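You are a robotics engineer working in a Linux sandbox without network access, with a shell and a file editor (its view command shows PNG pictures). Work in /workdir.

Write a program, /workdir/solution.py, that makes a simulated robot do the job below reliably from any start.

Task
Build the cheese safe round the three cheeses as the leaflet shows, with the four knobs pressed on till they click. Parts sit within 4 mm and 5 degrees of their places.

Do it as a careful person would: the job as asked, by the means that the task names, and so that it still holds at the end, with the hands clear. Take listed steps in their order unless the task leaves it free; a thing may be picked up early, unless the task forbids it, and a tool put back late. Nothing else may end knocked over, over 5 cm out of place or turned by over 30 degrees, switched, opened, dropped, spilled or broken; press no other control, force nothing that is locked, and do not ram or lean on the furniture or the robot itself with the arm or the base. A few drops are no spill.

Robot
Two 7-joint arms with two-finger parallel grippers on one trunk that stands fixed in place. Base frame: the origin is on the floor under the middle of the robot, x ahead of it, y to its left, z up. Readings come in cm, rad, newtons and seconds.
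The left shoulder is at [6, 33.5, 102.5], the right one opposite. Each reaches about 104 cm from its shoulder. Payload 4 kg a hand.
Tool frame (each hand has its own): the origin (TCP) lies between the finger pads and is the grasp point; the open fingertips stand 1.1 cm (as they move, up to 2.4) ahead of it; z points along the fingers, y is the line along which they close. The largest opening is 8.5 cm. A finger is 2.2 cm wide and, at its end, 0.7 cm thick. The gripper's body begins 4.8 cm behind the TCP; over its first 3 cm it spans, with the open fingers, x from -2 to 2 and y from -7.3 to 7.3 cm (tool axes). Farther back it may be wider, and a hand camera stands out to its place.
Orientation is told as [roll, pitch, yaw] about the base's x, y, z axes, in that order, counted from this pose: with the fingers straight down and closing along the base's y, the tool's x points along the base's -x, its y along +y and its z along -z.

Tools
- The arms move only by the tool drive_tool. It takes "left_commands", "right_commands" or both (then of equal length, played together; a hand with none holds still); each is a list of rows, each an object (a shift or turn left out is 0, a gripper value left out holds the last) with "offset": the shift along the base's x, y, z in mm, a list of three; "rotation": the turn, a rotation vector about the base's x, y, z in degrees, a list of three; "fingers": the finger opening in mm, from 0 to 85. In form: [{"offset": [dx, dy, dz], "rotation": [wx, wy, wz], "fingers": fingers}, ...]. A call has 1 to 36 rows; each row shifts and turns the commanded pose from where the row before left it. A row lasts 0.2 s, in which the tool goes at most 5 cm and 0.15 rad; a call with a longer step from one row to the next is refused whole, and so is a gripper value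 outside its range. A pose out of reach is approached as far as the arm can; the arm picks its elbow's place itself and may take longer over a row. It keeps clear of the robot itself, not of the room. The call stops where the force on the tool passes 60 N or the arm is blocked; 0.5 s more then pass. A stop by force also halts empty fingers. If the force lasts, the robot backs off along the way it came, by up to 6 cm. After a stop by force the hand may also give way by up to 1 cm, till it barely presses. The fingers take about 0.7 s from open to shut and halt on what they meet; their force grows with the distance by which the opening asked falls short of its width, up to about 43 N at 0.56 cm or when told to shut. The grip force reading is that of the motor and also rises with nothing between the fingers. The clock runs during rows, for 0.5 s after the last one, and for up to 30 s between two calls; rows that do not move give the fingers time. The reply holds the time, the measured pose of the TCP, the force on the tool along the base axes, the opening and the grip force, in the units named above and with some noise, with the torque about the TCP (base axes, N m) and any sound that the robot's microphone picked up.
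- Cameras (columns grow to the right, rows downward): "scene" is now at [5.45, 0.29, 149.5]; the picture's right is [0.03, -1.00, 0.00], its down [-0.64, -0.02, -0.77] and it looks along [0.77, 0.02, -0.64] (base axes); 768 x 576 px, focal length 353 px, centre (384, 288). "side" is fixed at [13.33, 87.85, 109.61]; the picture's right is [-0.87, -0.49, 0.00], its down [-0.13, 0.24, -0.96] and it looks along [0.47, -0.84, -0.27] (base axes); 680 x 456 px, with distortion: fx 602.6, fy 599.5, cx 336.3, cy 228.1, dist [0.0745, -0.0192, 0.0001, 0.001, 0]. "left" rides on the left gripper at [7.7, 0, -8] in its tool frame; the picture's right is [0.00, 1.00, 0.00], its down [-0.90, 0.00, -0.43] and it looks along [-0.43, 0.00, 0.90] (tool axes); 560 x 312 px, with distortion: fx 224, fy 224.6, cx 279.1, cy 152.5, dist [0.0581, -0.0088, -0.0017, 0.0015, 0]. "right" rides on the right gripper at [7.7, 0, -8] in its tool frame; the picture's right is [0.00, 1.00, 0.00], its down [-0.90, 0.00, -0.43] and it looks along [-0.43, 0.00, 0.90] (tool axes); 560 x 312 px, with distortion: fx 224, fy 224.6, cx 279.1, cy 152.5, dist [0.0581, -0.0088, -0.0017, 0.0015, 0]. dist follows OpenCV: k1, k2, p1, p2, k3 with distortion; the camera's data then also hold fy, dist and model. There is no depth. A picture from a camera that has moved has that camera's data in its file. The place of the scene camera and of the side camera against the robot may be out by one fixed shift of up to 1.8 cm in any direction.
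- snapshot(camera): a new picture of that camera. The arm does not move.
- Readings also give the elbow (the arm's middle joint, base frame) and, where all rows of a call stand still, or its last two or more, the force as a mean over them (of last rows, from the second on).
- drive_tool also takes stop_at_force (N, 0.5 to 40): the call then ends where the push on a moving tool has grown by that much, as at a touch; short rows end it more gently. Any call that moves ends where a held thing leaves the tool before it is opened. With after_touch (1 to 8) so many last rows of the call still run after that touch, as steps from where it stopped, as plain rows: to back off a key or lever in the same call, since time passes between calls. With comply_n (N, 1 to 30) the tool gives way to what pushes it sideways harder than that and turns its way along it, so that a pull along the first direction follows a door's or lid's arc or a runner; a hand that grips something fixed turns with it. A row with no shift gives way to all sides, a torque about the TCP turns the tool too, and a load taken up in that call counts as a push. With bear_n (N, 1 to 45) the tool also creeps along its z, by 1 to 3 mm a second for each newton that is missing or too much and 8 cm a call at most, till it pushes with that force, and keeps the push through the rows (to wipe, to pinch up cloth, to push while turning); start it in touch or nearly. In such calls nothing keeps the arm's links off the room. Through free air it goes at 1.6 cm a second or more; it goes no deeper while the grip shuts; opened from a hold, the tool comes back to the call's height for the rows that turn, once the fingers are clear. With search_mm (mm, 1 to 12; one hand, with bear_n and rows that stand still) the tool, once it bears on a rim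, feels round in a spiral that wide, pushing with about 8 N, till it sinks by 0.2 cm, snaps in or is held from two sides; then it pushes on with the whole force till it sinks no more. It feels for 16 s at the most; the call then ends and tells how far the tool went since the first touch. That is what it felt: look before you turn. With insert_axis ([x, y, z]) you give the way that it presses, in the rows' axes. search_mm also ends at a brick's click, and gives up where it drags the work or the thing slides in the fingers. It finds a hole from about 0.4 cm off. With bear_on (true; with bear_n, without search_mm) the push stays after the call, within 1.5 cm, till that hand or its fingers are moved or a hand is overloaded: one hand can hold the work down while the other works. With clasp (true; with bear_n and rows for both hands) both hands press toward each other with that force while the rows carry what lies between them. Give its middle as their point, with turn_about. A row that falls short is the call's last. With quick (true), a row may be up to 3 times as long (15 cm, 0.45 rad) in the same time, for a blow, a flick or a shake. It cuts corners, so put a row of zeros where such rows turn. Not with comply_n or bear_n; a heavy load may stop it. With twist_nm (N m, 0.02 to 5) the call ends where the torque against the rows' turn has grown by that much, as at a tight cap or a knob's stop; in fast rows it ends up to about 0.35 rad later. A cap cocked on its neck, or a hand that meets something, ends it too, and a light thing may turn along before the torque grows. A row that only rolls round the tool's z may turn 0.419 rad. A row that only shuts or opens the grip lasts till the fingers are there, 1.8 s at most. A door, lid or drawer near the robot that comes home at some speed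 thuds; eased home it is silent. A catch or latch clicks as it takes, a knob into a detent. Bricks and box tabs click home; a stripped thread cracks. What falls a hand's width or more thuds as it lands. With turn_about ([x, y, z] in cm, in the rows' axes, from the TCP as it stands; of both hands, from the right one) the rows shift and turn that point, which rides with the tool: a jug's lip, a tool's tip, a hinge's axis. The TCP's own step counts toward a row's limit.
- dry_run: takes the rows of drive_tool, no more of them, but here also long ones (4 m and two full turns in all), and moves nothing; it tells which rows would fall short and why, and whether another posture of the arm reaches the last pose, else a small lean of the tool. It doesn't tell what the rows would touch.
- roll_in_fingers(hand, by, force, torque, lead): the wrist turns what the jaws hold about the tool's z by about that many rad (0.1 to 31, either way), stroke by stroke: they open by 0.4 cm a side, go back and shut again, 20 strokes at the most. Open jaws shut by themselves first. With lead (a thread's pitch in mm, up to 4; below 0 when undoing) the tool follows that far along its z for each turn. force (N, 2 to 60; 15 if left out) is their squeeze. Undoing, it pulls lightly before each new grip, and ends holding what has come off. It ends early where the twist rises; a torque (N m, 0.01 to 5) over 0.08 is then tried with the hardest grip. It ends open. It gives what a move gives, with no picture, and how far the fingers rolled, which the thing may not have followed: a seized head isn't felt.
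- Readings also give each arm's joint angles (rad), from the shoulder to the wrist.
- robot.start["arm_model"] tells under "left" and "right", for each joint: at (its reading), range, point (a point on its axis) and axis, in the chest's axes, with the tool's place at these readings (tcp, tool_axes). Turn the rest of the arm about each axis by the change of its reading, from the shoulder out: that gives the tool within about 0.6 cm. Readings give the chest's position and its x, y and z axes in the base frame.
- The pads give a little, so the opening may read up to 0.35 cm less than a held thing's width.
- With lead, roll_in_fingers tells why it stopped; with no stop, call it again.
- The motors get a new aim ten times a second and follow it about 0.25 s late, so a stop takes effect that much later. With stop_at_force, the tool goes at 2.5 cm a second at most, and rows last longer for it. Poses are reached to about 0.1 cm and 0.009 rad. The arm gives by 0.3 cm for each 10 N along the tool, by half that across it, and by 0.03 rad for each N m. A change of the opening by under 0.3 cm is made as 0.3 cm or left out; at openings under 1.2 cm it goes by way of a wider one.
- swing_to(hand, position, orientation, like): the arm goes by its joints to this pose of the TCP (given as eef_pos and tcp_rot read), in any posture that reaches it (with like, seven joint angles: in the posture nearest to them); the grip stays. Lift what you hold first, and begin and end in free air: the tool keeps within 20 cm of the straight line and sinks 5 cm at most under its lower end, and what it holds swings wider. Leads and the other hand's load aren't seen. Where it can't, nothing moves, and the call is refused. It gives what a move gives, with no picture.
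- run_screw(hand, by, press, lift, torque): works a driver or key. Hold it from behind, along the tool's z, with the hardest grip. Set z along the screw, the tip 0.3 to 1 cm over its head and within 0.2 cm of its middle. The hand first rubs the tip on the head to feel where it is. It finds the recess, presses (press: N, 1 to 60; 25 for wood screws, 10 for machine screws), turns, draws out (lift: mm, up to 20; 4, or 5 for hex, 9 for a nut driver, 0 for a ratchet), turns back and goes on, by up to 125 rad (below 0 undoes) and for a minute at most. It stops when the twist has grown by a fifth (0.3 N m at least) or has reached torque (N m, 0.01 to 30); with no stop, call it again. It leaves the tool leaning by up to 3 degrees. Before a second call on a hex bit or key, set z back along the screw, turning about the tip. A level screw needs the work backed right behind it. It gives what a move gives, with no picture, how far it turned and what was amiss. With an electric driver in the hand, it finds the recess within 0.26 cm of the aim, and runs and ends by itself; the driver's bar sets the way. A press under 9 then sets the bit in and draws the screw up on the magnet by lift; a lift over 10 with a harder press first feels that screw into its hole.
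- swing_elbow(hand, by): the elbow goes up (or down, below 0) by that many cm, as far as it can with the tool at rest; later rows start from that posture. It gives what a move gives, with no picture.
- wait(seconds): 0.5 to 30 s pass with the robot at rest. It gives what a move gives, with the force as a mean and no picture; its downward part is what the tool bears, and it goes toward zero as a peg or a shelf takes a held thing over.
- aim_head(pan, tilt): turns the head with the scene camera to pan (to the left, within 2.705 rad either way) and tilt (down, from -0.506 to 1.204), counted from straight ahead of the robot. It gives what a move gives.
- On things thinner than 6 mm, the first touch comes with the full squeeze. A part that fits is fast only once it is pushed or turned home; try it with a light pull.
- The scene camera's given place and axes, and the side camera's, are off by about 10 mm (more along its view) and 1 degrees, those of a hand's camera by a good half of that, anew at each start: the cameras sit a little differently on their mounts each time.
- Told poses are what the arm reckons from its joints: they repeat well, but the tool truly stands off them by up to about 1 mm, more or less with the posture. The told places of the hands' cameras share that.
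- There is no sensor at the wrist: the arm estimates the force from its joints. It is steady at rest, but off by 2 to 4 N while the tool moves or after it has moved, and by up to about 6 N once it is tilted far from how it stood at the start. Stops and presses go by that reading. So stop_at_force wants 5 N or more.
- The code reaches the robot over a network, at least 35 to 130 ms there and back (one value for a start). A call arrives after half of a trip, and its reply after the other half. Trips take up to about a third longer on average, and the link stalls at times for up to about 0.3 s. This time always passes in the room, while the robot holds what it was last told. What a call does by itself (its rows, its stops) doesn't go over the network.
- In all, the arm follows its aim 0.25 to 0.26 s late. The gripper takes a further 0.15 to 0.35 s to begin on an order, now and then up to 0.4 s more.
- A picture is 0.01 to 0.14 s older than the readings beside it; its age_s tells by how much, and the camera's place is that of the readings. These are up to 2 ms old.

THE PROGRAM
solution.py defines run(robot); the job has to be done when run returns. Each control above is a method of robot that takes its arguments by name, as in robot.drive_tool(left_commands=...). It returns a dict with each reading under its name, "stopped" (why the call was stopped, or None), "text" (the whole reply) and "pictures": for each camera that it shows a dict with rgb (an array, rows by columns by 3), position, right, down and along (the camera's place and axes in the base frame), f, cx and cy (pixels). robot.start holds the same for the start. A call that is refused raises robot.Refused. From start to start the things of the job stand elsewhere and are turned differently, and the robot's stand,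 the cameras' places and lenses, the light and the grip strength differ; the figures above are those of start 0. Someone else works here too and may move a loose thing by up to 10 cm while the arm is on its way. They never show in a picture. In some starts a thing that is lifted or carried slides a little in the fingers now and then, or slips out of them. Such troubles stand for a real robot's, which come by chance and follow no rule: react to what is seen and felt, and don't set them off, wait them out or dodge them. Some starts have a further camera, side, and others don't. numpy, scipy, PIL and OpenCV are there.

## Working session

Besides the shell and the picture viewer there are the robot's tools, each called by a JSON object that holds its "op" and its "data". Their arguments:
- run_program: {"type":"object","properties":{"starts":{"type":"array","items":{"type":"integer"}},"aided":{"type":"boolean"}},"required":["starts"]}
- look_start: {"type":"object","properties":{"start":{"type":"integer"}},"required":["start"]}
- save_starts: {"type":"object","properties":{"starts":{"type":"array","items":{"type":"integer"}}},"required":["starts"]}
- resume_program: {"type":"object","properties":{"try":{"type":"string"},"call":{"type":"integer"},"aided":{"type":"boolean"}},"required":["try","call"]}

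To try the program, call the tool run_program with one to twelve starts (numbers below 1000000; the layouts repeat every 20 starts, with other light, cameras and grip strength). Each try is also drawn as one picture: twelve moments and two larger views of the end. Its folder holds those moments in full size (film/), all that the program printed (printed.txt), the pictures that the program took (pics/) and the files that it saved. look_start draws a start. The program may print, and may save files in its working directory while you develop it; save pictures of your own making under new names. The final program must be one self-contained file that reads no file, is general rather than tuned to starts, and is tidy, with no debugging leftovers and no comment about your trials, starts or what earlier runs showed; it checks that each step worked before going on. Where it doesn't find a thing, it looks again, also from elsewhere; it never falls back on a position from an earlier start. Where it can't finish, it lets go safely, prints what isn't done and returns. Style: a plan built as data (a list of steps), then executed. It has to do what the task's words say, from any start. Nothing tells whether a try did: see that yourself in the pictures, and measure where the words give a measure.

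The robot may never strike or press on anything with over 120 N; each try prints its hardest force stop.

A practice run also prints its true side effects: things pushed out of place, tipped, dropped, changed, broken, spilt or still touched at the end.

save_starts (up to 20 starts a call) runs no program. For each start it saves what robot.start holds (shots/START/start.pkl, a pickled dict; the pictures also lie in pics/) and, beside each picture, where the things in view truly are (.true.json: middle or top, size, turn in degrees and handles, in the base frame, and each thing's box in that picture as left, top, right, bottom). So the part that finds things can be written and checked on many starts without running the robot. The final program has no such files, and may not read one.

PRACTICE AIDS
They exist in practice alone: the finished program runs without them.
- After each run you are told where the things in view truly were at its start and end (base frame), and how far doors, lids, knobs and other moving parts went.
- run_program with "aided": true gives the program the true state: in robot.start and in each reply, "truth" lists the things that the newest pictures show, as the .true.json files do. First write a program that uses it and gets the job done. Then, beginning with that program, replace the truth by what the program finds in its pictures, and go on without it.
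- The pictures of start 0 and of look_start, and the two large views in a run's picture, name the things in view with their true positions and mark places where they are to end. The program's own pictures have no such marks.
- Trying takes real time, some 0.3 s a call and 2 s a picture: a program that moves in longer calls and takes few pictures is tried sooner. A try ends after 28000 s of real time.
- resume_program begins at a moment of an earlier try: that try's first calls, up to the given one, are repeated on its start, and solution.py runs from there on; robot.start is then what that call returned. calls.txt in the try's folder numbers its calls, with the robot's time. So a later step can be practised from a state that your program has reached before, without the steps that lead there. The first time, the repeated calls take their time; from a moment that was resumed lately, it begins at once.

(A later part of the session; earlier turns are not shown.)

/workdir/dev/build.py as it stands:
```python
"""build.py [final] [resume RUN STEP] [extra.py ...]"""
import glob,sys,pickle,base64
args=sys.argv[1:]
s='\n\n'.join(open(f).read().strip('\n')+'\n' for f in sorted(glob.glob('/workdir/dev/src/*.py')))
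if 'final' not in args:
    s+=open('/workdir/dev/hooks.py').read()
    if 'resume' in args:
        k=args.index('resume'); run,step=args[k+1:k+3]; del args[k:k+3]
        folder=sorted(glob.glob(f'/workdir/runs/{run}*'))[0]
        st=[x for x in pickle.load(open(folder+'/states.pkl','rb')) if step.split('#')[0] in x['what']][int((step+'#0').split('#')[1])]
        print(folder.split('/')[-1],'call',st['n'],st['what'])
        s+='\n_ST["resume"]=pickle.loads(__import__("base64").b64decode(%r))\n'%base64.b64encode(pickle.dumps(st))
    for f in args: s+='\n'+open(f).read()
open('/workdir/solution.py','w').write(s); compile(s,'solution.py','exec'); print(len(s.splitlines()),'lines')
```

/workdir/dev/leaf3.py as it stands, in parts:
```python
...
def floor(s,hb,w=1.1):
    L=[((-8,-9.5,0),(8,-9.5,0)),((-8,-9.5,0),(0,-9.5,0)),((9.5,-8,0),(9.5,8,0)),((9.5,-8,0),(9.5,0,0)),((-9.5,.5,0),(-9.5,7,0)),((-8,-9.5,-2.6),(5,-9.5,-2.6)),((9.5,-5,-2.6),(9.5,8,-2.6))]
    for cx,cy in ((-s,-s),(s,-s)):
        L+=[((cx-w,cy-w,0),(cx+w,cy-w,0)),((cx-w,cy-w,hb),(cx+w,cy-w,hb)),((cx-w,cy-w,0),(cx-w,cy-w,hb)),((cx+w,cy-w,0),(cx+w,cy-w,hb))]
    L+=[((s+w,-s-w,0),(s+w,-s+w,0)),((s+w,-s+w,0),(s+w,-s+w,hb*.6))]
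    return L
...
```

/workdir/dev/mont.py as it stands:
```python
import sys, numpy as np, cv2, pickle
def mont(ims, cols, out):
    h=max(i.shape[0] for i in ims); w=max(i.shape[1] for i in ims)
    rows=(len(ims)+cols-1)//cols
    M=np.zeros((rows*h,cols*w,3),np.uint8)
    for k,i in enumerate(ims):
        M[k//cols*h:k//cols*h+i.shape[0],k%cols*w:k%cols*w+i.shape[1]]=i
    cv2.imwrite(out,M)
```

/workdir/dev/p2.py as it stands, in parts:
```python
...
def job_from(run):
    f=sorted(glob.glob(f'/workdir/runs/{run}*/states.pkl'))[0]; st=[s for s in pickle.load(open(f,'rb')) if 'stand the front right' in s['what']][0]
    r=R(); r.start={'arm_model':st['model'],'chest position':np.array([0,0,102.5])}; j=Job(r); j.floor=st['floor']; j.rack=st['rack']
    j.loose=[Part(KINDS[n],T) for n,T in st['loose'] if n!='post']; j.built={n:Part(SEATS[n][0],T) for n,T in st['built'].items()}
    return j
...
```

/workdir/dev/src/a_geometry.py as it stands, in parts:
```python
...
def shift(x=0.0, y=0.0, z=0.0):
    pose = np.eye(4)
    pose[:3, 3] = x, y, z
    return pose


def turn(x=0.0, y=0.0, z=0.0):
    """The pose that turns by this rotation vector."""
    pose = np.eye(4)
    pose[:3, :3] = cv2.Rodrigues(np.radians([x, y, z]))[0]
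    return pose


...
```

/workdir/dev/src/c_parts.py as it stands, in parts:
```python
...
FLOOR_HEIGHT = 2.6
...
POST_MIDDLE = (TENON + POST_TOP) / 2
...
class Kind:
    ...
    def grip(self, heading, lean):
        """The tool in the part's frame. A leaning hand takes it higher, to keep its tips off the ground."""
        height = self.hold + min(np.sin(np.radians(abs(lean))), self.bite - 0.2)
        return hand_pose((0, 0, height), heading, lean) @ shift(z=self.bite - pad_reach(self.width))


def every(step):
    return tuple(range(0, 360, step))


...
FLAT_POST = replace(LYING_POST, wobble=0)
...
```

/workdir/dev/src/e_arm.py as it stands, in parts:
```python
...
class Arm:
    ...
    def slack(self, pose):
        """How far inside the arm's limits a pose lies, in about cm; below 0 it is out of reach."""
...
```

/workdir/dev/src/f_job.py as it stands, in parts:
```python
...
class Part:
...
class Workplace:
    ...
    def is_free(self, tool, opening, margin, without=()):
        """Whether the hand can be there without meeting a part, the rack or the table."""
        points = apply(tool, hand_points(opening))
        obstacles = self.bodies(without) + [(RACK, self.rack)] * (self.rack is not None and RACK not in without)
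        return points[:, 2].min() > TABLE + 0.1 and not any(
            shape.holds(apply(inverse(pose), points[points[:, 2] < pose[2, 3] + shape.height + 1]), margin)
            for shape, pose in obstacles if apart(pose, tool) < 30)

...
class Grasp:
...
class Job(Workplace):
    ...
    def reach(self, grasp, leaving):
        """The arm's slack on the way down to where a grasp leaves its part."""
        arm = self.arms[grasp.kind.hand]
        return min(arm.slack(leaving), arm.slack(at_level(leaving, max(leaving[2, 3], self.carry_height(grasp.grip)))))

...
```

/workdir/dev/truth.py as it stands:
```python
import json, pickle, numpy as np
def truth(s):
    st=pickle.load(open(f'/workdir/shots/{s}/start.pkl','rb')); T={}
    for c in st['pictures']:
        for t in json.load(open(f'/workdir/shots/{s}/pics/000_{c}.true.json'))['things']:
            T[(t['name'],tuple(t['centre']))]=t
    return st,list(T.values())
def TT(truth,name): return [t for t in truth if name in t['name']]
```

```bash
cd /workdir; cat dev/src/e_arm.py
```

```text
# ---------------------------------------------------------------- moving

DOWN = turn(x=180)          # fingers down, with the hand's camera on the far side
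TOLD_ZERO = turn(y=180)     # the tool's axes where its orientation reads zero
HOME_JOINTS = [0, 0.3, 0, 1.5, 0, 1.35, 0]
WIDE = 8.5
LEG = 9                     # rows between two looks at the elbow


class Trouble(Exception):
    """Something did not work, and may be tried again."""


def hand_pose(position, heading=0.0, lean=0.0):
    """Fingers down, the camera toward the heading, and the camera's side raised by the lean."""
    return shift(*position) @ turn(z=heading) @ turn(y=-lean) @ DOWN


def heading_of(pose):
    return yaw_of(pose @ DOWN)


class Link:
    """The robot and its newest readings."""

    def __init__(self, robot):
        self.robot, self.readings = robot, robot.start
        self.clicks = 0
        self.casts = {"scene": [], "left": [], "right": []}

    def call(self, tool, **arguments):
        try:
            self.readings = getattr(self.robot, tool)(**arguments)
        except self.robot.Refused as refusal:
            raise Trouble(f"{tool} was refused: {refusal}")
        self.clicks += any(sound in str(self.readings.get("heard")) for sound in ("snap", "click"))
        return self.readings

    def picture(self, camera):
        """A picture taken at rest, rid of the cast that the camera's first few, wide views have shown."""
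        self.call("wait", seconds=0.5)
        picture, casts = self.robot.snapshot(camera=camera)["pictures"][camera], self.casts[camera]
        if len(casts) < 7:
            casts.append(cast_of(picture["rgb"]))
        return {**picture, "rgb": without_cast(picture["rgb"], np.median(casts, 0))}


class Arm:
    def __init__(self, link, side):
        self.link, self.side = link, side
        self.outward = 1 if side == "left" else -1
        self.mount = None       # how its camera truly sits, once that is measured
        self.grip = None        # the opening and the force with which the fingers took what they hold
        model = link.robot.start["arm_model"][side]
        shoulder, elbow, wrist = np.array(model["point"])[[1, 3, 5]]
        self.shoulder = shoulder + link.readings["chest position"]
        self.upper, self.fore = np.linalg.norm(elbow - shoulder), np.linalg.norm(wrist - elbow)
        self.tool_length = np.linalg.norm(model["tcp"] - wrist)
        self.home = hand_pose(self.shoulder + (32, 8.5 * self.outward, 5.5))

    def reading(self, name):
        return self.link.readings[f"{self.side}_{name}"]

    @property
    def pose(self):
        pose = shift(*self.reading("eef_pos"))
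        pose[:3, :3] = Rotation.from_euler("xyz", self.reading("tcp_rot")).as_matrix()
        return pose @ TOLD_ZERO

    def posture(self, pose):
        """The wrist and the elbow at its highest, counted from the shoulder, with the tool at this pose."""
        wrist = pose[:3, 3] - self.tool_length * pose[:3, 2] - self.shoulder
        span = np.linalg.norm(wrist)
        to_elbow = min(self.upper, (span ** 2 + self.upper ** 2 - self.fore ** 2) / (2 * span))
        upward = unit(np.cross(wrist, np.cross((0, 0, 1), wrist)))
        return wrist, to_elbow * unit(wrist) + np.sqrt(self.upper ** 2 - to_elbow ** 2) * upward

    def slack(self, pose):
        """How far inside the arm's limits a pose lies, in about cm; below 0 it is out of reach."""
        wrist, elbow = self.posture(pose)
        span = np.linalg.norm(wrist)
        stretch = min(self.upper + self.fore - 1.3 - span, span - 26.5)
        if stretch < 0:
            return stretch
        forearm, fingers = unit(wrist - elbow), pose[:3, 2]
        bend = np.degrees(np.arccos(np.clip(forearm @ fingers, -1, 1)))
        backward = np.degrees(np.arcsin(unit(np.cross(forearm, np.cross(elbow, wrist))) @ fingers))
        heading = heading_of(pose)
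        twist = heading - np.degrees(np.arctan2(wrist[1], wrist[0]))
        return min(stretch, (114 - bend) / 4, (bend - 10) / 4, (13 - backward) / 4,
                   (155 - abs(twist)) / 8, (170 - abs(heading)) / 8)

    def sticks_out(self, pose):
        """How far the wrist stands out to the side, where a wall may be, beyond both the tool and a safe span."""
        wrist = self.posture(pose)[0]
        return self.outward * wrist[1] - max(20, self.outward * (pose[1, 3] - self.shoulder[1]) + 1)

    def within_reach(self, pose):
        """The pose, drawn level toward the middle of the arm's range as far as it has to be."""
        way = (pose[:3, 3] - self.shoulder) * (1, 1, 0)
        inward = -unit(way) * np.sign(np.linalg.norm(way) - 45)
        tries = [shift(*inward * 0.5 * k) @ pose for k in range(50)]
        return next((p for p in tries if self.slack(p) >= 0), pose)

    def drive(self, rows, **options):
        """Runs the rows, and tells why they were stopped, if they were."""
        for first in range(0, len(rows), 36):
            reply = self.link.call("drive_tool", **{f"{self.side}_commands": rows[first:first + 36]}, **options)
            self.check_grip()
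            if reply["stopped"]:
                return reply["stopped"]
        return None

    def check_grip(self):
        """A light grip's force is noisy, so only several low readings count as a loss."""
        if not self.grip:
            return
        width, force = self.grip
        for _ in range(4):
            if self.reading("width") > width - 0.3 and self.reading("grip_force") > 0.25 * force:
                return
            self.link.call("wait", seconds=0.5)
        self.grip = None
        raise Trouble(f"the {self.side} hand lost its part")

    def rows(self, start, goal, pace):
        """A straight line on which the camera never swings round past the robot's side."""
        swing = heading_of(goal) - heading_of(start)
        tilt = rotation_vector(turn(z=-swing) @ goal @ inverse(start))
        way = goal[:3, 3] - start[:3, 3]
        count = int(max(np.linalg.norm(way) / pace, (abs(swing) + np.linalg.norm(tilt)) / min(8, 5 * pace))) + 1
        turns = [turn(z=swing * k / count) @ turn(*tilt * k / count) for k in range(count + 1)]
        return [{"offset": list(10 * way / count), "rotation": list(rotation_vector(b @ a.T))}
                for a, b in zip(turns, turns[1:])]

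    def follow(self, goals, pace=4.0, **options):
        path = [self.pose, *goals]
        return self.drive([row for a, b in zip(path, path[1:]) for row in self.rows(a, b, pace)], **options)

    def go(self, goal, pace=4.0):
        """A straight move through free air. A stop for a part that is in fact still held doesn't end it."""
        for _ in range(10):
            rows = self.rows(self.pose, goal, pace)
            stopped = self.drive(rows[:LEG])
            if stopped and "held thing" not in stopped:
                break
            if pace > 2:
                self.raise_elbow()
            if not stopped and len(rows) <= LEG:
                break
        miss = np.linalg.norm((goal - self.pose)[:3, 3])
        if stopped or miss > 1.2:
            raise Trouble(f"the {self.side} arm fell {miss:.1f} cm short ({stopped or 'out of reach'})")

    def raise_elbow(self):
        """Left to itself, the elbow drifts out to the side, where a wall may be."""
        off = self.posture(self.pose)[1] + self.shoulder - self.reading("elbow")
        if np.linalg.norm(off) > 10 and off[2] > 1:
            self.link.call("swing_elbow", hand=self.side, by=float(off[2]))

    def rise(self, height):
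        """Straight up to the height, from whatever pose."""
        way = height - self.pose[2, 3]
        if way > 0:
            count = int(way / 3) + 1
            self.drive([{"offset": [0, 0, 10 * way / count]}] * count)

    def untwist(self):
        """An upper arm that has passed the upright may leave the shoulder turned round, with no room to move."""
        if abs(np.array(self.reading("joint angles"))[[0, 2]]).max() > 1.9:
            self.swing_home()

    def travel(self, goal, height):
        """Up to the height, across and down."""
        self.untwist()
        start = self.pose
        if apart(start, goal) > 1.5 or abs(heading_of(goal) - heading_of(start)) > 8:
            if start[2, 3] < height - 0.3:
                self.go(self.within_reach(at_level(start, height)))
            if goal[2, 3] < height - 0.3:
                self.go(self.within_reach(at_level(goal, height)))
        self.go(goal)

    def settle(self, goal, point, tolerance=0.035):
        """Works off what friction in the joints leaves, till a point of the tool's is over its place."""
        for attempt in range(7):
            error = apply(goal, point) - apply(self.pose, point)
            tilt = rotation_vector(goal @ inverse(self.pose))
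            if np.linalg.norm(error[:2]) < tolerance * (1 + attempt / 6) and np.linalg.norm(tilt) < 0.6:
                return
            tilt *= np.linalg.norm(tilt) > 0.3 and attempt < 3 or np.linalg.norm(tilt) >= 0.6
            error -= np.cross(np.radians(tilt), self.pose[:3, :3] @ point)
            self.drive([{"offset": list(10 * (0.9 if attempt == 0 else 0.6) * error), "rotation": list(0.8 * tilt)}])

    def feel(self, goals, force=8.0, pace=0.15):
        """Creeps through the goals, and tells whether something stopped the tool."""
        return bool(self.follow(goals, pace, stop_at_force=force))

    def sink(self, goal, pace, force=8.0):
        """Feels its way down, on past stops that prove to be nothing, and tells how far it fell short."""
        for _ in range(3):
            before = self.pose[2, 3]
            stopped = self.feel([goal], force, pace)
            if not stopped or self.pose[2, 3] < goal[2, 3] + 0.3 or before - self.pose[2, 3] < 0.1:
                break
        return self.pose[2, 3] - goal[2, 3]

    def press(self, touch, most=38):
        """Presses straight down at a pose, harder and harder, and tells whether something clicked.

        The arm gives under the load and would slide off, so each step also steers back over the spot.
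        """
        def step(down, count, steer):
            self.drive([{"offset": [*(steer * (touch - self.pose)[:2, 3]), -down]}] * count)

        self.go(shift(z=0.6) @ touch, 1.5)
        self.settle(shift(z=0.6) @ touch, (0, 0, pad_reach(0)), 0.08)
        clicks, rest = self.link.clicks, self.reading("force")[2]
        for _ in range(25):
            step(1.5, 2, 3)
            too_far = self.reading("force")[2] - rest > most or self.pose[2, 3] < touch[2, 3] - 0.7
            if self.link.clicks > clicks or too_far:
                break
        for _ in range(25):
            if self.pose[2, 3] > touch[2, 3] + 0.3:
                break
            step(-2.5, 3, 2)
        self.rise(touch[2, 3] + 3)
        return self.link.clicks > clicks

    def fingers(self, opening):
        self.grip = None
        self.drive([{"fingers": 10 * float(np.clip(opening, 0, WIDE))}])

    def squeeze(self, opening):
        """Closes to the opening, and tells the mean force of the grip."""
        self.fingers(opening)
        return np.mean([self.link.call("wait", seconds=0.5)[f"{self.side}_grip_force"] for _ in range(3)])

    def take(self, width, give):
        """Shuts the fingers on something of about this width, and tells whether it is there."""
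        force = self.squeeze(0)
        if abs(self.reading("width") - width) < give:
            self.grip = self.reading("width"), force
        return bool(self.grip)

    def take_softly(self, width, enough):
        """Closes a hair farther each time till the pads press hard enough; jaws that stall would bite."""
        opening = width - 0.075
        for attempt in range(20):
            force = self.squeeze(opening)
            if force > enough * (1 - 0.02 * attempt):
                self.grip = self.reading("width"), force
                break
            self.fingers(width + 0.7)
            opening -= 0.01 if force > 0.25 else 0.02
        return bool(self.grip)

    def swing_home(self):
        self.rise(self.home[2, 3] - 3)
        self.link.call("swing_to", hand=self.side, position=list(self.home[:3, 3]), like=HOME_JOINTS,
                       orientation=list(Rotation.from_matrix((self.home @ TOLD_ZERO)[:3, :3]).as_euler("xyz")))

    def looking_at(self, point, heading, lean, distance):
        """The pose that shows a point in the middle of the picture, under the fingertips."""
        pose = hand_pose(point, heading, lean)
        return self.within_reach(pose @ shift(*-(np.array([7.7, 0, -8]) + distance * unit(np.array([-0.33, 0, 1])))))

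    def view(self):
        picture = self.link.picture(self.side)
        self.check_grip()
        return View(picture, self.mount, [(finger_shape(self.reading("width")), self.pose)])
```

```bash
cd /workdir; cat dev/src/c_parts.py
```

```text
# A part's frame has its origin under its middle and z up. In the safe, x points to the back
# and y to the left, as the robot sees it.

TABLE = 74.0
TRAY = TABLE + 0.4
FLOOR_HEIGHT = 2.6
SOCKETS = oblong(14.4, 14.4)
TENON, POST_TOP, PIN_TIP = 1.7, 11.7, 14.1
POST_MIDDLE = (TENON + POST_TOP) / 2
PIN = (0.6, 0.6)
ROOF_HOLES = oblong(15.6, 15.6)
ROOF_THICKNESS = 1.2


def floor_shape():
    outline = rounded(19.0, 0.9)
    shape = Shape(1.5).block(outline, 0, FLOOR_HEIGHT).curve(at_height(outline, FLOOR_HEIGHT))
    for centre in SOCKETS:
        shape.polygon(at_height(oblong(1.26, 1.26, centre), FLOOR_HEIGHT), 0.35)
    shape.patch("dark", at_height(SOCKETS, FLOOR_HEIGHT))
    return shape.patch("oak", at_height(np.r_[circle(7.5, count=4), circle(3.5, count=4)], FLOOR_HEIGHT))


def post_shape():
    """The pin stands toward +x and +y, the grooves face -x and -y."""
    h, g, d = 1.1, 0.34, 0.5
    outline = np.array([(h, h), (-h, h), (-h, g), (-d, g), (-d, -g), (-h, -g), (-h, -h),
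                        (-g, -h), (-g, -d), (g, -d), (g, -h), (h, -h)])
    body = oblong(2 * h, 2 * h)
    shape = Shape(0.4).block(body, TENON, POST_TOP).polygon(at_height(outline, POST_TOP))
    shape.uprights([c for c in outline if abs(c).max() == h], TENON, POST_TOP, 0.9)
    shape.polygon(at_height(body, TENON))
    shape.turned([(0.4, POST_TOP), (0.4, PIN_TIP - 0.4), (0.22, PIN_TIP)], PIN, 0.3)
    shape.patch("walnut", at_height([(0.75, -0.75), (-0.75, 0.75), (-0.75, -0.75), (-0.1, -0.1)], POST_TOP))
    return shape.patch("beech", [(*PIN, PIN_TIP - 0.9)])


def lying_post_shape():
    """A post on any of its sides, with its foot over the origin and its top toward +x."""
    middle, length = (POST_MIDDLE, 0), POST_TOP - TENON
    shape = Shape(0.5).prism(oblong(length, 2.2, middle), 0, 2.2).prism(oblong(TENON, 1.2, (TENON / 2, 0)), 0.5, 1.7)
    for x in POST_MIDDLE + np.array([0, 2, -2, 4, -4]):
        shape.patch("walnut", [(x, y, 2.2) for y in (-0.6, 0, 0.6)])
    shape.patch("walnut", [(TENON / 2, 0, 1.7)])
    return shape.patch("walnut", at_height(oblong(6, 5, middle), 2.2), present=False)


def pane_shape(height, colour, depth):
    outline = oblong(0.48, 13.24)
    shape = Shape(0.8).block(outline, 0, height).uprights(outline, height - 6, height)
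    shape.polygon(at_height(outline, height))
    for y in (-6.62, 6.62):
        shape.line((-0.2, y, height), (0.2, y, height), 0.08)
    for y in (-6.2, -5.8, 5.8, 6.2):
        shape.telltale(colour, [(0, y, height)])
    shape.patch(colour, [(0, y, height - depth) for y in (-6, -3, 0, 3, 6)])
    return shape.patch(colour, [(0, y, height) for y in (-7.6, 7.6)], present=False)


def face_shape(height):
    """A pane as it shows from the side, with its window of gauze."""
    shape = Shape(0.6).prism(oblong(0.48, 13.24), 0, height)
    for x in (-0.24, 0.24):
        shape.polygon(np.c_[np.full(4, x), oblong(10.44, 7.0, (0, 4.9))])
    return shape


def dome(radius, height, fillet):
    return [(radius - fillet * (1 - np.cos(a)), height - fillet * (1 - np.sin(a)))
            for a in np.linspace(0, np.pi / 2, 5)]


def knob_shape():
    shape = Shape(0.22).turned([(0.92, 0), (1.03, 0.2)] + dome(1.03, 1.95, 0.52))
    shape.curve(at_height(circle(0.47), 0))
    return shape.patch("brass", at_height(circle(0.5, count=5), 1.0))


def roof_shape():
    outline = rounded(18.2, 0.8)
    shape = Shape(1.2).block(outline, 0, ROOF_THICKNESS).curve(at_height(outline, ROOF_THICKNESS))
    for centre in ROOF_HOLES:
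        shape.curve(at_height(circle(0.48, centre), ROOF_THICKNESS), 0.3)
    shape.polygon(at_height(oblong(0.83, 13.6, (-7.2, 0)), ROOF_THICKNESS), 0.7)
    shape.turned([(1.2, 2.1), (1.49, 2.4)] + dome(1.49, 4.2, 0.45), step=0.5)
    shape.patch("oak", at_height(oblong(9, 11), ROOF_THICKNESS))
    return shape.patch("walnut", [(0, 0, 3)])


def camembert_shape():
    shape = Shape(0.4).turned([(2.62, 0), (2.69, 0.1)] + dome(2.69, 2.57, 0.2))
    shape.patch("white", at_height(circle(1.7, count=6), 2.5))
    return shape.patch("white", at_height(circle(3.8, count=8), 2.5), present=False)


def wedge_shape():
    """The tip points to -x."""
    outline = np.array([(-2.59, 0.21), (-2.59, -0.21)] +
                       [(2.59 - 0.23 * s * s, 1.78 * s) for s in np.linspace(-1, 1, 5)])
    shape = Shape(0.35).block(outline, 0, 3.2).uprights(outline[[0, 1, 2, -1]], 0, 3.2, 0.6)
    shape.polygon(at_height(outline, 3.2)).polygon(at_height(outline, 0), 0.6)
    shape.patch("cream", [(-1.3, 0, 3.2), (-0.3, 0, 3.2), (0.7, 0, 3.2), (1.7, 0.7, 3.2), (1.7, -0.7, 3.2)])
    return shape.patch("cream", at_height(circle(3.8, count=8), 3.2), present=False)


def gouda_shape():
    """The waxed end points to +x."""
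    outline = oblong(4.6, 2.8)
    shape = Shape(0.35).block(outline, 0, 2.6).uprights(outline, 0, 2.6, 0.6)
    shape.polygon(at_height(outline, 2.6)).polygon(at_height(outline, 0), 0.6)
    return shape.patch("yellow", at_height(oblong(3, 1.4), 2.6))


def rack_shape():
    """The rack for the posts, the cleats for the panes behind it, and the rim of the tray round both."""
    outline, top = oblong(3.2, 20), 1.35
    shape = Shape(0.8).block(outline, 0, top).polygon(at_height(outline, top))
    for y in (-7.8, -2.6, 2.6, 7.8):
        shape.polygon(at_height(oblong(1.33, 1.33, (0, y)), top), 0.4)
    for centre in itertools.product((6.1, 10.1, 14.1, 18.1), (-4.2, 4.2)):
        shape.block(oblong(2.0, 1.7, centre), 0, 1.8)
    for x, y in ((-9.7, -11.8), (21.1, 11.8)):
        shape.block(oblong(0.6, 24, (x, 0)), 0, 0.8).block(oblong(31, 0.6, (5.7, y)), 0, 0.8)
    return shape.patch("beech", [(0, y, top) for y in (-5.2, 0, 5.2)])


def pad_reach(opening):
    """How far the fingertips stand ahead of the TCP."""
    return np.sqrt(5.7 ** 2 - (opening / 2 - 0.5) ** 2) - 3.35


def finger_shape(opening):
    """The fingers and their links in the tool's frame, as far as the hand's camera sees them."""
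    shape, tip, inner = Shape(), pad_reach(opening), opening / 2
    for side in (1, -1):
        shape.block(oblong(2.2, 1.4, (0, side * (inner + 0.85))), tip - 3.8, tip)
        shape.block(oblong(3.9, 4.6, (0, side * (inner + 2.3))), -9, tip - 3.6)
    return shape


@cache
def hand_points(opening):
    """Points all over the hand, in the tool's frame."""
    tip, inner = pad_reach(opening), opening / 2
    knuckle = np.array([inner + 2.55, tip - 5.1])
    links = [((inner + 0.35, tip - 0.3), (inner + 0.7, tip - 0.9), 0.35, 1.1),
             ((inner + 0.7, tip - 0.9), (inner + 0.7, tip - 3.7), 0.7, 1.1),
             ((inner + 0.8, tip - 3.9), knuckle, 0.6, 1.4),
             (knuckle, (5.5 + 0.08 * opening, -6.4 - 0.27 * opening), 0.6, 1.4),
             ((inner + 0.75, tip - 4.45), (1.3, -7.7), 0.6, 2.0)]
    half = [(x, y, z) for a, b, radius, depth in links for centre in np.linspace(a, b, 6)
            for y, z in circle(radius, centre, 8) for x in np.linspace(-depth, depth, int(depth / 0.3) + 2)]
    for box in (((-5.5, 0, -12), (4, 4.5, -8)), ((6.3, 0, -11.7), (10, 1.3, -8)), ((3, 0, -17), (8, 4.8, -13))):
        half += itertools.product(*(np.linspace(a, b, int((b - a) / 0.9) + 2) for a, b in zip(*box)))
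    wrist = [at_height(circle(4.7), z) for z in np.arange(-13, -32, -1.5)]
    return np.concatenate([half, np.array(half) * (1, -1, 1), *wrist])


LEANS = (0, 5, 10, 15, 20, 25, 30)
SEEN = 0.42     # the least support that counts as a sighting


@dataclass(frozen=True)
class Kind:
    """A kind of part, and how it is handled."""
    name: str
    shape: Shape
    hand: str
    count: int
    period: float           # the turn after which it looks the same from above; 0 if it is round
    yaw_step: float         # of the search
    evidence: float = SEEN  # the support that it takes where it stands; a plain shape needs more
    hold: float = 0.0       # the height at which the pads take it
    bite: float = 0.0       # how far the fingertips reach below that
    width: float = 0.0      # between the pads
    headings: tuple = ()    # where on it the hand's camera may stand
    leans: tuple = LEANS    # how far the hand may raise its camera's side
    pitches: tuple = (0,)   # how far it may lean sideways to reach a thin part
    face: Shape = None      # of a pane, which the camera of the hand that holds it sees edge on only
    ways: tuple = (0,)      # the turns in which it may be seated
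    play: float = 1.8       # how much wider the fingers open round it
    soft: float = 0.0       # if a firm grip would dent it: the force that carries it, in newtons
    stands: float = 0.0     # how far it rises till it is free of what it stands in
    entry: float = 0.0      # the height over its seat at which it meets the safe
    glance: tuple = (0, 0, 7)   # from there: toward the camera, sideways and up, for the last look
    wobble: float = 0.0     # how far it may lean where it stands
    fallen: bool = False    # whether this is how it lies after a fall

    @property
    def doubt(self):
        """How far off a first guess at a standing part may be."""
        return np.array([0.5, 0.5, 0.1, self.wobble, self.wobble, 4 * (self.period > 0)])

    @property
    def reach_over(self):
        """How far the fingertips reach below its top."""
        return self.shape.height - self.hold + self.bite

    def handle(self, pose):
        """The upright frame at the point where the pads take a part that has this pose."""
        return shift(*apply(pose, (0, 0, self.hold))) @ turn(z=yaw_of(pose))

    def sits(self, place, seen):
        """Whether it is seen on its seat. Only a cheese can stand a little off; the rest fit or don't."""
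        off = inverse(self.handle(place)) @ self.handle(seen)
        aside = abs(off[0, 3]) if self.face else np.linalg.norm(off[:2, 3])
        return aside < (0.22 if self.soft else 0.6) and abs(off[2, 3]) < 0.45 and abs(yaw_of(off)) < 3

    def around(self, guess):
        """Poses to fit from. A pane's long edges fit nearly as well anywhere along it."""
        ways = itertools.product((0, 0.3, -0.3, 0.6, -0.6), range(-5, 6)) if self.face else [(0, 0)]
        return [guess @ shift(*way) for way in ways]

    def attitudes(self, about=0.0):
        yaws = np.arange(-self.period / 2, self.period / 2, self.yaw_step)
        return [turn(z=about + yaw) for yaw in yaws] or [np.eye(4)]

    def grip(self, heading, lean):
        """The tool in the part's frame. A leaning hand takes it higher, to keep its tips off the ground."""
        height = self.hold + min(np.sin(np.radians(abs(lean))), self.bite - 0.2)
        return hand_pose((0, 0, height), heading, lean) @ shift(z=self.bite - pad_reach(self.width))


def every(step):
    return tuple(range(0, 360, step))


FLOOR = Kind("floor", floor_shape(), "right", 1, 90, 4)
POST = Kind("post", post_shape(), "right", 4, 360, 15, hold=10.0, bite=1.5, width=2.2, headings=every(90),
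            stands=2.2, entry=TENON, glance=(-1.5, 0, 2.5), wobble=2)
PANEL = Kind("panel", pane_shape(9.8, "ivory", 0.05), "right", 3, 180, 3, evidence=0.6, hold=9.2, bite=0.7, width=0.48,
             headings=(90, 270), pitches=(0, 3, -3, 6, -6, 9, -9), face=face_shape(9.8),
             ways=(0, 180), play=1.2, stands=2.5, entry=10.0, glance=(0, 3.5, 3), wobble=2)
DOOR = replace(PANEL, name="door", shape=pane_shape(13.4, "green", 0.8), face=face_shape(13.4), count=1, hold=12.7,
               bite=0.8, ways=(0,), play=1.8, entry=11.2, glance=(0, 3.5, 2), wobble=4)
KNOB = Kind("knob", knob_shape(), "right", 4, 0, 360, hold=1.1, bite=0.7, width=2.04, headings=every(45),
            ways=every(30), entry=1.2, glance=(-2.5, 0, 1.5))
ROOF = Kind("roof", roof_shape(), "left", 1, 360, 4, hold=3.1, bite=1.1, width=2.98, headings=every(90),
            entry=2.4, glance=(0, 15, 1.5))
CAMEMBERT = Kind("camembert", camembert_shape(), "left", 1, 0, 360, hold=1.7, bite=0.8, width=5.3,
                 headings=every(45), ways=every(30), soft=1.6)
WEDGE = Kind("wedge", wedge_shape(), "left", 1, 360, 10, hold=1.9, bite=1.0, width=5.2, headings=(90, 270),
             soft=1.2)
GOUDA = Kind("gouda", gouda_shape(), "left", 1, 180, 10, hold=1.7, bite=0.8, width=2.8, headings=(0, 180),
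             soft=1.2)
UPTURNED_KNOB = replace(KNOB, shape=KNOB.shape.moved(shift(z=1.95) @ turn(y=180)), hold=1.05, leans=(-30, 0, 42),
                        wobble=8, fallen=True)
LYING_KNOB = replace(UPTURNED_KNOB, shape=KNOB.shape.moved(shift(-0.97, 0, 1.03) @ turn(y=90)), period=360, yaw_step=15,
                     headings=every(90), wobble=0)
LYING_POST = replace(POST, shape=lying_post_shape(), count=2, yaw_step=6, evidence=0.55, hold=1.1, bite=0.8,
                     headings=(0, 180), leans=(0, 15, -15, 30, -30), ways=every(15), stands=0, wobble=8, fallen=True)
FLAT_POST = replace(LYING_POST, wobble=0)
RACK = rack_shape()
PARTS = (POST, KNOB, DOOR, PANEL, ROOF, GOUDA, CAMEMBERT, WEDGE)
```

```bash
cd /workdir/dev; cat t34.py; cat t13.py | head -30; diff -r src_057 src | head -50 | cut -c1-150
```

```text
import sys,time,types,collections; sys.path.insert(0,'/workdir/dev')
from lib import *
from truth import truth
rng=np.random.default_rng(0)
def mock(s):
    st,T=truth(s); job=Job(types.SimpleNamespace(start=st))
    P=TT(T,'post'); D=TT(T,'door')[0]; F=TT(T,'floor')[0]
    c=np.mean([p['centre'][:2] for p in P],0); job.rack=shift(*c,TRAY)@turn(z=wrap(D['yaw']+90,180))@shift(.6)
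    job.floor=shift(*F['centre'][:2],TABLE)@turn(z=wrap(F['yaw'],90))
    for k in range(30):
        if job.is_handy(job.floor,20 if k==0 else 15): break
        job.floor=job.floor@shift(-.5)
    job.built={n:Part(*SEATS[n]) for n in SEATS if 'knob' not in n}
    return job
if __name__=='__main__':
  for s in range(20):
    job=mock(s); job.loose=[Part(KNOB,shift(*apply(job.rack,(-6.2,y,0)))) for y in (7.8,2.6,-2.6,-7.8)]
    out=[]; t=time.time()
    for n in [n for n in SEATS if 'knob' in n]:
        g=job.choose(n); job.loose.remove(g.part); job.built[n]=Part(KNOB,g.seat); out.append('%s h%.0f l%.0f c%.0f'%(g.purpose[0],heading_of(g.tool),tilt_of(g.grip),g.cost))
    t=time.time()-t; del job.built[n]
    # a fallen knob anywhere on the tray's front part: how many grasps till it is on its way to the seat
    steps=[]
    for r in range(6):
        kind=[KNOB,LYING_KNOB,LYING_KNOB,UPTURNED_KNOB][r%4]
        while 1:
            pose=shift(*apply(job.rack,(rng.uniform(-8.4,6),rng.uniform(-10.4,10.4),0)))@turn(z=rng.uniform(-180,180)*(kind is LYING_KNOB))
            if not RACK.holds(apply(inverse(job.rack)@pose,at_height(circle(1.03),.5)),0): break
        seq=''
        for k in range(8):
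            job.loose=[Part(kind,pose)]
            try: g=job.choose(n)
            except Trouble: seq+='!'; break
            seq+=g.purpose[0].upper() if not job.is_free(g.tool,3.84,.1,[g.part]) else g.purpose[0]
            if g.purpose=='seat': break
            P=job.floor@g.seat; yaw=yaw_of(P); pose=shift(*apply(P,(0,0,kind.hold))[:2],TRAY)
            if g.purpose=='tip up': kind=KNOB if kind is LYING_KNOB else LYING_KNOB
            if kind is LYING_KNOB: pose=pose@turn(z=yaw+rng.normal(0,5))
        steps.append(seq)
    print(s,'%.1fs'%t,out,steps,flush=True)
import sys,time; sys.path.insert(0,'/workdir/dev')
from lib import *
class J(Job):
    def __init__(s,p):
        s.floor=p['floor']; s.loose=[Part(KINDS[n],T) for n,T in p['loose']]; s.built={k:Part(KINDS[n],T) for k,(n,T) in enumerate(p['built'])}
def mk(p):
    T=toolpose(p); return J(p),View(p,None if p['mount'] is None or np.allclose(p['mount'],np.eye(4)) else p['mount'],[(finger_shape(p['last'][p['cam']+'_width']),T)]),T
def ps(T): return '(%.2f %.2f %.2f y%.1f t%.1f)'%(*T[:3,3],yaw_of(T),tilt_of(T))
if __name__=='__main__':
  S=load('024_start3'); ims=[]
  for k in (36,37,38):
    p=S[k]; j,v,T=mk(p); bl=[(SHAPES[p['held'][0]],T@p['held'][2])] if 'held' in p else []
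    print(k,ps(j.floor),TT(p['truth'],'floor')[0]['centre'],TT(p['truth'],'floor')[0]['yaw'])
    for r in (0,1):
        j.floor=p['floor']; t=time.time(); j.see_safe(v,r,bl); print(r,ps(j.floor),time.time()-t)
        if k>36: ims.append(overlay(v,[(FLOOR.shape,j.floor)]+[(q.kind.shape,j.floor@q.pose) for q in j.frame()],sc=1.7,label='%d r%d'%(k,r)))
  mont(ims,2,'/workdir/view/a.png')
diff -r src_057/a_geometry.py src/a_geometry.py
52a53,57
> def slope_of(pose):
>     """How far a pose's x points downward."""
>     return -np.degrees(np.arcsin(pose[2, 0]))
> 
> 
diff -r src_057/c_parts.py src/c_parts.py
9a10
> POST_MIDDLE = (TENON + POST_TOP) / 2
37a39,48
> def lying_post_shape():
>     """A post on any of its sides, with its foot over the origin and its top toward +x."""
>     middle, length = (POST_MIDDLE, 0), POST_TOP - TENON
>     shape = Shape(0.5).prism(oblong(length, 2.2, middle), 0, 2.2).prism(oblong(TENON, 1.2, (TENON / 2, 0)), 0.5, 1.7)
>     for x in POST_MIDDLE + np.array([0, 2, -2, 4, -4]):
>         shape.patch("walnut", [(x, y, 2.2) for y in (-0.6, 0, 0.6)])
>     shape.patch("walnut", [(TENON / 2, 0, 1.7)])
>     return shape.patch("walnut", at_height(oblong(6, 5, middle), 2.2), present=False)
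> 
> 
239a251,253
> LYING_POST = replace(POST, shape=lying_post_shape(), count=2, yaw_step=6, evidence=0.55, hold=1.1, bite=0.8,
>                      headings=(0, 180), leans=(0, 15, -15, 30, -30), ways=every(15), stands=0, wobble=8, fallen=True)
> FLAT_POST = replace(LYING_POST, wobble=0)
diff -r src_057/e_arm.py src/e_arm.py
86c86,88
<         bend = np.degrees(np.arccos(np.clip(unit(wrist - elbow) @ pose[:3, 2], -1, 1)))
---
>         forearm, fingers = unit(wrist - elbow), pose[:3, 2]
>         bend = np.degrees(np.arccos(np.clip(forearm @ fingers, -1, 1)))
>         backward = np.degrees(np.arcsin(unit(np.cross(forearm, np.cross(elbow, wrist))) @ fingers))
89c91,92
<         return min(stretch, (114 - bend) / 4, (bend - 10) / 4, (155 - abs(twist)) / 8, (170 - abs(heading)) / 8)
---
>         return min(stretch, (114 - bend) / 4, (bend - 10) / 4, (13 - backward) / 4,
>                    (155 - abs(twist)) / 8, (170 - abs(heading)) / 8)
diff -r src_057/f_job.py src/f_job.py
103c103,104
<         found = detect(view, part.kind, guess[:3, 3], 1.8, 1, part.kind.around(guess), attitudes)
---
>         guesses = [part.pose] if part.kind is LYING_POST else part.kind.around(guess)
>         found = detect(view, part.kind, guess[:3, 3], 1.8, 1, guesses, attitudes)
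257c258
<         self.loose = [p for p in self.loose if p.kind.hand != side]
---
>         self.loose = [p for p in self.loose if p.kind.hand != side or p.kind is LYING_POST]
286a288,304
>     def find_lying_post(self):
>         """Looks for a post that has toppled. Either end may rest on something, which only several views tell."""
```

```bash
cd /workdir/dev; python3 build.py >/dev/null; time python3 p2.py
```

```text
0 floor [57.  6.] move lean 0 cost 53.3 h-12->-15 (1.5 s) | tip up cost 0.1 h-15 lean 45 slack 6.5 -> h-60 slack 9.0 | [np.float64(0.4)]
1 floor [52.  2.] move lean 15 cost 54.1 h-11->85 (1.8 s) | tip up cost 0.1 h85 lean 45 slack 5.0 -> h115 slack 6.3 | [np.float64(0.4)]
2 floor [53.  5.] move lean 15 cost 53.4 h-10->91 (1.8 s) | tip up cost 0.1 h91 lean 45 slack 6.0 -> h136 slack 4.2 | [np.float64(0.4)]
3 floor [52. -7.] move lean 15 cost 53.3 h1->79 (2.9 s) | tip up cost 0.1 h79 lean 45 slack 4.5 -> h109 slack 7.6 | [np.float64(0.4)]
4 floor [ 62. -12.] move lean 15 cost 53.3 h-17->64 (2.2 s) | tip up cost 0.1 h64 lean 45 slack 3.6 -> h109 slack 7.6 | [np.float64(0.4)]
5 floor [48. -1.] move lean 30 cost 61.1 h-0->71 (2.5 s) | tip up cost 4.1 h-109 lean 35 slack 1.5 -> h-34 slack 6.5 | [np.float64(0.4)]
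6 floor [53. -8.] move lean 15 cost 53.2 h8->83 (2.2 s) | tip up cost 0.0 h83 lean 45 slack 5.9 -> h98 slack 5.9 | [np.float64(0.4)]
7 floor [58. -5.] move lean 15 cost 53.2 h12->-15 (1.9 s) | tip up cost 0.1 h-15 lean 45 slack 3.1 -> h-60 slack 8.2 | [np.float64(0.4)]
8 floor [54.  5.] move lean 15 cost 53.4 h-21->96 (1.5 s) | tip up cost 0.1 h96 lean 45 slack 7.7 -> h141 slack 3.6 | [np.float64(0.4)]
9 floor [54. -5.] move lean 15 cost 53.5 h-17->74 (1.8 s) | tip up cost 0.1 h74 lean 45 slack 2.7 -> h104 slack 5.8 | [np.float64(0.4)]
10 floor [54.  6.] move lean 15 cost 54.5 h-15->92 (1.6 s) | tip up cost 0.1 h92 lean 45 slack 6.1 -> h137 slack 4.2 | [np.float64(0.4)]
11 floor [53.  5.] move lean 15 cost 53.4 h2->83 (1.7 s) | tip up cost 0.1 h83 lean 45 slack 3.9 -> h143 slack 3.3 | [np.float64(0.4)]
12 floor [54.  6.] move lean 15 cost 53.2 h-22->-7 (1.6 s) | tip up cost 0.1 h-7 lean 45 slack 4.2 -> h-52 slack 8.1 | [np.float64(0.4)]
13 floor [54. -1.] move lean 15 cost 53.3 h-3->97 (1.9 s) | tip up cost 0.0 h97 lean 45 slack 7.9 -> h112 slack 6.2 | [np.float64(0.4)]
14 floor [54. -6.] move lean 15 cost 54.2 h-19->71 (1.8 s) | tip up cost 0.1 h71 lean 45 slack 2.4 -> h116 slack 6.8 | [np.float64(0.4)]
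15 floor [48. 11.] move lean 15 cost 53.1 h-21->-12 (1.4 s) | tip up cost 0.1 h-12 lean 45 slack 8.1 -> h-57 slack 9.2 | [np.float64(0.4)]
16 floor [56.  1.] move lean 15 cost 53.4 h-9->88 (1.6 s) | tip up cost 0.1 h88 lean 45 slack 6.2 -> h133 slack 4.7 | [np.float64(0.4)]
17 floor [49. -9.] move lean 30 cost 155.0 h-16->-7 (2.6 s) | move cost 50.1 h-7 lean 0 slack 6.8 -> h-22 slack 6.8 | [np.float64(0.0)]
18 floor [59. -3.] move lean 0 cost 52.5 h-17->75 (1.7 s) | tip up cost 0.2 h75 lean 45 slack 4.1 -> h135 slack 4.4 | [np.float64(0.4)]
19 floor [58. -1.] move lean 15 cost 53.4 h-10->76 (1.8 s) | tip up cost 0.1 h76 lean 45 slack 3.9 -> h136 slack 4.2 | [np.float64(0.4)]
real	1m21.404s
user	1m17.856s
sys	0m3.644s
```

```bash
cd /workdir/dev; cat > p3.py <<'E'
from p2 import *
runs=dict(sorted({int(f.split('start')[-1])%20:f.split('/')[-1] for f in sorted(glob.glob('/workdir/runs/049*')+glob.glob('/workdir/runs/05[07]*')+glob.glob('/workdir/runs/044*'))}.items()))
j=job_from(runs[17]); a=j.arms['right']; name='front right post'
for spot in [(-2.5,-2.5),(0,0),(2.5,2.5),(0,2.5),(2.5,0),(-2.5,2.5)]:
  for h,l in [(180,45),(180,35),(180,55),(0,-35),(0,-45),(0,-25)]:
    best_=[]; free=0
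    for way in every(15):
        place=shift(*spot,FLOOR_HEIGHT)@turn(z=way)@shift(-POST_MIDDLE)
        part=Part(FLAT_POST,j.floor@place); grip=shift(9)@FLAT_POST.grip(h,l)
        g=Grasp(name,part,grip,shift(*spot,FLOOR_HEIGHT)@turn(y=-90)@shift(z=-1.1),'tip up')
        s1=min(a.slack(g.tool),a.slack(shift(z=3)@g.tool))
        f1=j.is_free(g.tool,4,.15,[part])
        s2=-9;f2=0
        for w2 in every(15):
            seat=shift(*spot,FLOOR_HEIGHT)@turn(z=w2)@turn(y=-90)@shift(z=-1.1); L=j.floor@seat@grip
            s=j.reach(g,L)
            if s>s2 and j.is_free(L,3,.15,[part]): s2=s
        best_.append((round(min(s1,s2),1) if f1 else -9,round(s1,1),round(s2,1),way))
        if way>0 and 0: break
    print(spot,h,l,max(best_),max(b[1] for b in best_))
E
time python3 p3.py 2>&1 | sed 's/np.float64//g'
```

```text
(-2.5, -2.5) 180 45 ((6.8), (6.8), (9.2), 165) 6.8
(-2.5, -2.5) 180 35 ((7.5), (7.5), (9.5), 165) 7.5
(-2.5, -2.5) 180 55 ((6.2), (6.2), (9.3), 165) 6.2
(-2.5, -2.5) 0 -35 ((5.5), (5.5), (6.5), 285) 11.9
(-2.5, -2.5) 0 -45 ((4.7), (4.7), (7.1), 285) 11.1
(-2.5, -2.5) 0 -25 ((4.6), (4.6), (6.1), 285) 12.1
(0, 0) 180 45 ((-0.2), (-0.2), (9.0), 195) 7.2
(0, 0) 180 35 ((2.0), (2.0), (5.6), 195) 7.9
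(0, 0) 180 55 ((-1.3), (-1.3), (8.8), 255) 6.6
(0, 0) 0 -35 ((-0.4), (-0.4), (6.9), 195) 11.0
(0, 0) 0 -45 ((-0.4), (-0.4), (7.5), 195) 10.9
(0, 0) 0 -25 ((0.9), (0.9), (4.4), 255) 11.3
(2.5, 2.5) 180 45 ((-4.7), (-4.7), (7.2), 210) 7.5
(2.5, 2.5) 180 35 ((-0.6), (-0.6), (2.6), 210) 8.1
(2.5, 2.5) 180 55 ((-2.1), (-2.1), (8.2), 240) 7.0
(2.5, 2.5) 0 -35 ((-2.4), (-2.4), (5.0), 240) 10.2
(2.5, 2.5) 0 -45 ((-8.0), (-8.0), (6.5), 210) 10.7
(2.5, 2.5) 0 -25 ((-1.6), (-1.6), (-1.2), 240) 11.2
(0, 2.5) 180 45 ((-0.3), (-0.3), (6.4), 225) 7.4
(0, 2.5) 180 35 ((-0.6), (-0.6), (5.3), 210) 8.0
(0, 2.5) 180 55 ((-3.7), (-3.7), (6.1), 225) 6.8
(0, 2.5) 0 -35 ((-1.0), (-1.0), (6.9), 255) 10.8
(0, 2.5) 0 -45 ((-0.3), (-0.3), (7.6), 225) 10.6
(0, 2.5) 0 -25 ((-0.3), (2.8), (-0.3), 270) 11.0
(2.5, 0) 180 45 ((1.1), (1.1), (9.1), 0) 7.6
(2.5, 0) 180 35 ((1.9), (1.9), (9.1), 195) 8.3
(2.5, 0) 180 55 ((-0.6), (-0.6), (8.5), 0) 7.0
(2.5, 0) 0 -35 ((-0.4), (-0.4), (6.6), 195) 10.5
(2.5, 0) 0 -45 ((1.5), (1.5), (7.8), 0) 11.0
(2.5, 0) 0 -25 ((1.5), (1.5), (3.6), 180) 11.5
(-2.5, 2.5) 180 45 ((3.9), (3.9), (8.5), 285) 7.5
(-2.5, 2.5) 180 35 ((5.3), (5.3), (8.5), 285) 8.2
(-2.5, 2.5) 180 55 ((-2.3), (-2.3), (7.8), 270) 6.9
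(-2.5, 2.5) 0 -35 ((4.3), (5.3), (4.3), 285) 11.4
(-2.5, 2.5) 0 -45 ((3.9), (3.9), (7.8), 285) 10.4
(-2.5, 2.5) 0 -25 ((3.5), (4.6), (3.5), 285) 11.4
real	0m12.452s
user	0m12.385s
sys	0m0.248s
```

```bash
cd /workdir/dev; (time python3 t34.py) > /tmp/t34_new.txt 2>&1; cat /tmp/t34_new.txt | cut -c1-200; cat lib.py | head -20
```

```text
0 3.4s ['s h135 l15 c3', 's h-0 l0 c0', 's h-0 l0 c0', 's h-0 l0 c0'] ['Ms', 'mts', 'Mts', 'tts', 's', 'mts']
1 3.5s ['s h135 l10 c2', 's h-0 l0 c0', 's h-0 l0 c0', 's h-0 l0 c0'] ['s', 'mts', 'mts', 'mtts', 's', 'mts']
2 3.7s ['s h-0 l10 c2', 's h-0 l0 c0', 's h-0 l0 c0', 's h-0 l0 c0'] ['s', 'mts', 'mts', 'Mtts', 's', 'ts']
3 4.2s ['s h-0 l0 c0', 's h-0 l0 c0', 's h-0 l0 c0', 's h45 l0 c0'] ['s', 'mts', 'mts', 'Mtts', 's', 'Mts']
4 3.5s ['s h-0 l10 c2', 's h-0 l0 c0', 's h-45 l0 c0', 's h-45 l0 c0'] ['s', 'mts', 'mts', 'tts', 's', 'ts']
5 4.0s ['s h-0 l0 c1', 's h-135 l5 c1', 's h45 l0 c2', 's h45 l0 c2'] ['s', 'mts', 'mts', 'Mtts', 's', 'mts']
6 3.6s ['s h45 l0 c0', 's h-0 l0 c0', 's h-0 l0 c0', 's h45 l0 c0'] ['s', 'mts', 'mts', 'mtmts', 's', 'mts']
7 4.2s ['s h45 l10 c2', 's h-135 l0 c0', 's h45 l0 c0', 's h45 l0 c0'] ['s', 'mts', 'ts', 'tts', 's', 'Mts']
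8 4.0s ['s h135 l10 c3', 's h135 l0 c0', 's h135 l0 c0', 's h135 l0 c0'] ['ms', 'ts', 'ts', 'mtts', 's', 'Mts']
9 4.2s ['s h-0 l0 c1', 's h-0 l0 c0', 's h-45 l0 c0', 's h-0 l0 c0'] ['s', 'ts', 'ts', 'mtts', 's', 'ts']
10 3.7s ['s h135 l15 c3', 's h-0 l0 c0', 's h-0 l0 c0', 's h-0 l0 c1'] ['ms', 'mts', 'mts', 'mtts', 's', 'mts']
11 3.3s ['s h-135 l10 c2', 's h-0 l0 c0', 's h-0 l0 c0', 's h45 l0 c0'] ['s', 'ts', 'mts', 'tts', 's', 'mts']
12 3.2s ['s h-45 l15 c3', 's h-0 l0 c0', 's h135 l0 c0', 's h-0 l0 c0'] ['Ms', 'mts', 'mts', 'Mtts', 'Ms', 'Mts']
13 4.0s ['s h45 l5 c1', 's h-0 l0 c0', 's h-0 l0 c0', 's h45 l0 c0'] ['s', 'mts', 'ts', 'Mtts', 's', 'ts']
14 4.1s ['s h-0 l0 c0', 's h-0 l0 c0', 's h-45 l0 c0', 's h-45 l0 c0'] ['s', 'mts', 'mts', 'mtts', 's', 'mts']
15 3.2s ['s h-45 l10 c2', 's h135 l0 c0', 's h135 l0 c0', 's h-0 l0 c0'] ['s', 'ts', 'ts', 'Mtts', 's', 'mts']
16 3.5s ['s h135 l10 c3', 's h-0 l0 c0', 's h-0 l0 c0', 's h-0 l0 c0'] ['Ms', 'mts', 'Mts', 'tts', 's', 'ts']
17 4.0s ['s h135 l10 c2', 's h-135 l10 c2', 's h-135 l10 c2', 's h-0 l0 c2'] ['s', 'ts', 'mts', 'mtts', 's', 'Mts']
18 3.9s ['s h-0 l10 c3', 's h-0 l0 c0', 's h-45 l0 c0', 's h-0 l0 c0'] ['s', 'ts', 'ts', 'tts', 'Ms', 'ts']
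19 4.3s ['s h-0 l10 c3', 's h-0 l0 c0', 's h-0 l0 c0', 's h-0 l0 c0'] ['s', 'ts', 'ts', 'tts', 's', 'mts']

real	4m58.202s
user	7m7.218s
sys	0m3.545s
import glob, pickle, sys, os
for f in sorted(glob.glob('/workdir/dev/src/*.py')): exec(compile(open(f).read(),f,'exec'))
sys.path.insert(0,'/workdir/dev')
from mont import mont
np.set_printoptions(precision=3,suppress=True,linewidth=200)
def tilt_of(pose): return np.degrees(np.arccos(np.clip(abs(pose[2, 2]), 0, 1)))
def load(run): return pickle.load(open(sorted(glob.glob(f'/workdir/runs/{run}*/snaps.pkl'))[0],'rb'))
def TT(truth,name): return [t for t in truth if name in t['name']]
def toolpose(p):
    h=p['cam']; T=shift(*p['last'][h+'_eef_pos']); T[:3,:3]=Rotation.from_euler('xyz',p['last'][h+'_tcp_rot']).as_matrix()@np.diag([-1.,1,-1]); return T
def tpose(t,dyaw=90): return shift(*t['centre'][:2],t['foot_top_z'][0])@turn(z=t['yaw']+dyaw)
def overlay(v,items,sc=2,crop=None,pad=25,flip=True,label=None):
    im=v.image[:,:,::-1].clip(0,255).astype(np.uint8); px=[v.edges(s,T)[1] for s,T in items]; o=np.zeros(2)
    if crop:
        a=np.concatenate(px) if sum(map(len,px)) else v.size[None]/2; c=(a.min(0)+a.max(0))/2 if crop is True or len(crop)==2 else np.array(crop[2:]); wh=(a.max(0)-a.min(0)+2*pad) if crop is True else np.array(crop[:2])
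        wh=np.minimum(wh,v.size).astype(int); o=np.clip(c-wh/2,0,v.size-wh).astype(int); im=im[o[1]:o[1]+wh[1],o[0]:o[0]+wh[0]]
    im=cv2.resize(im,None,fx=sc,fy=sc,interpolation=cv2.INTER_CUBIC)
    for k,a in enumerate(px):
        for q in a: cv2.circle(im,tuple((((q-o+.5)*sc-.5)*16).astype(int).tolist()),20,[(0,255,0),(255,255,0),(255,0,255),(0,0,255)][k%4],-1,cv2.LINE_AA,4)
    if flip and v.size[1]==312: im=im[::-1,::-1].copy()
```

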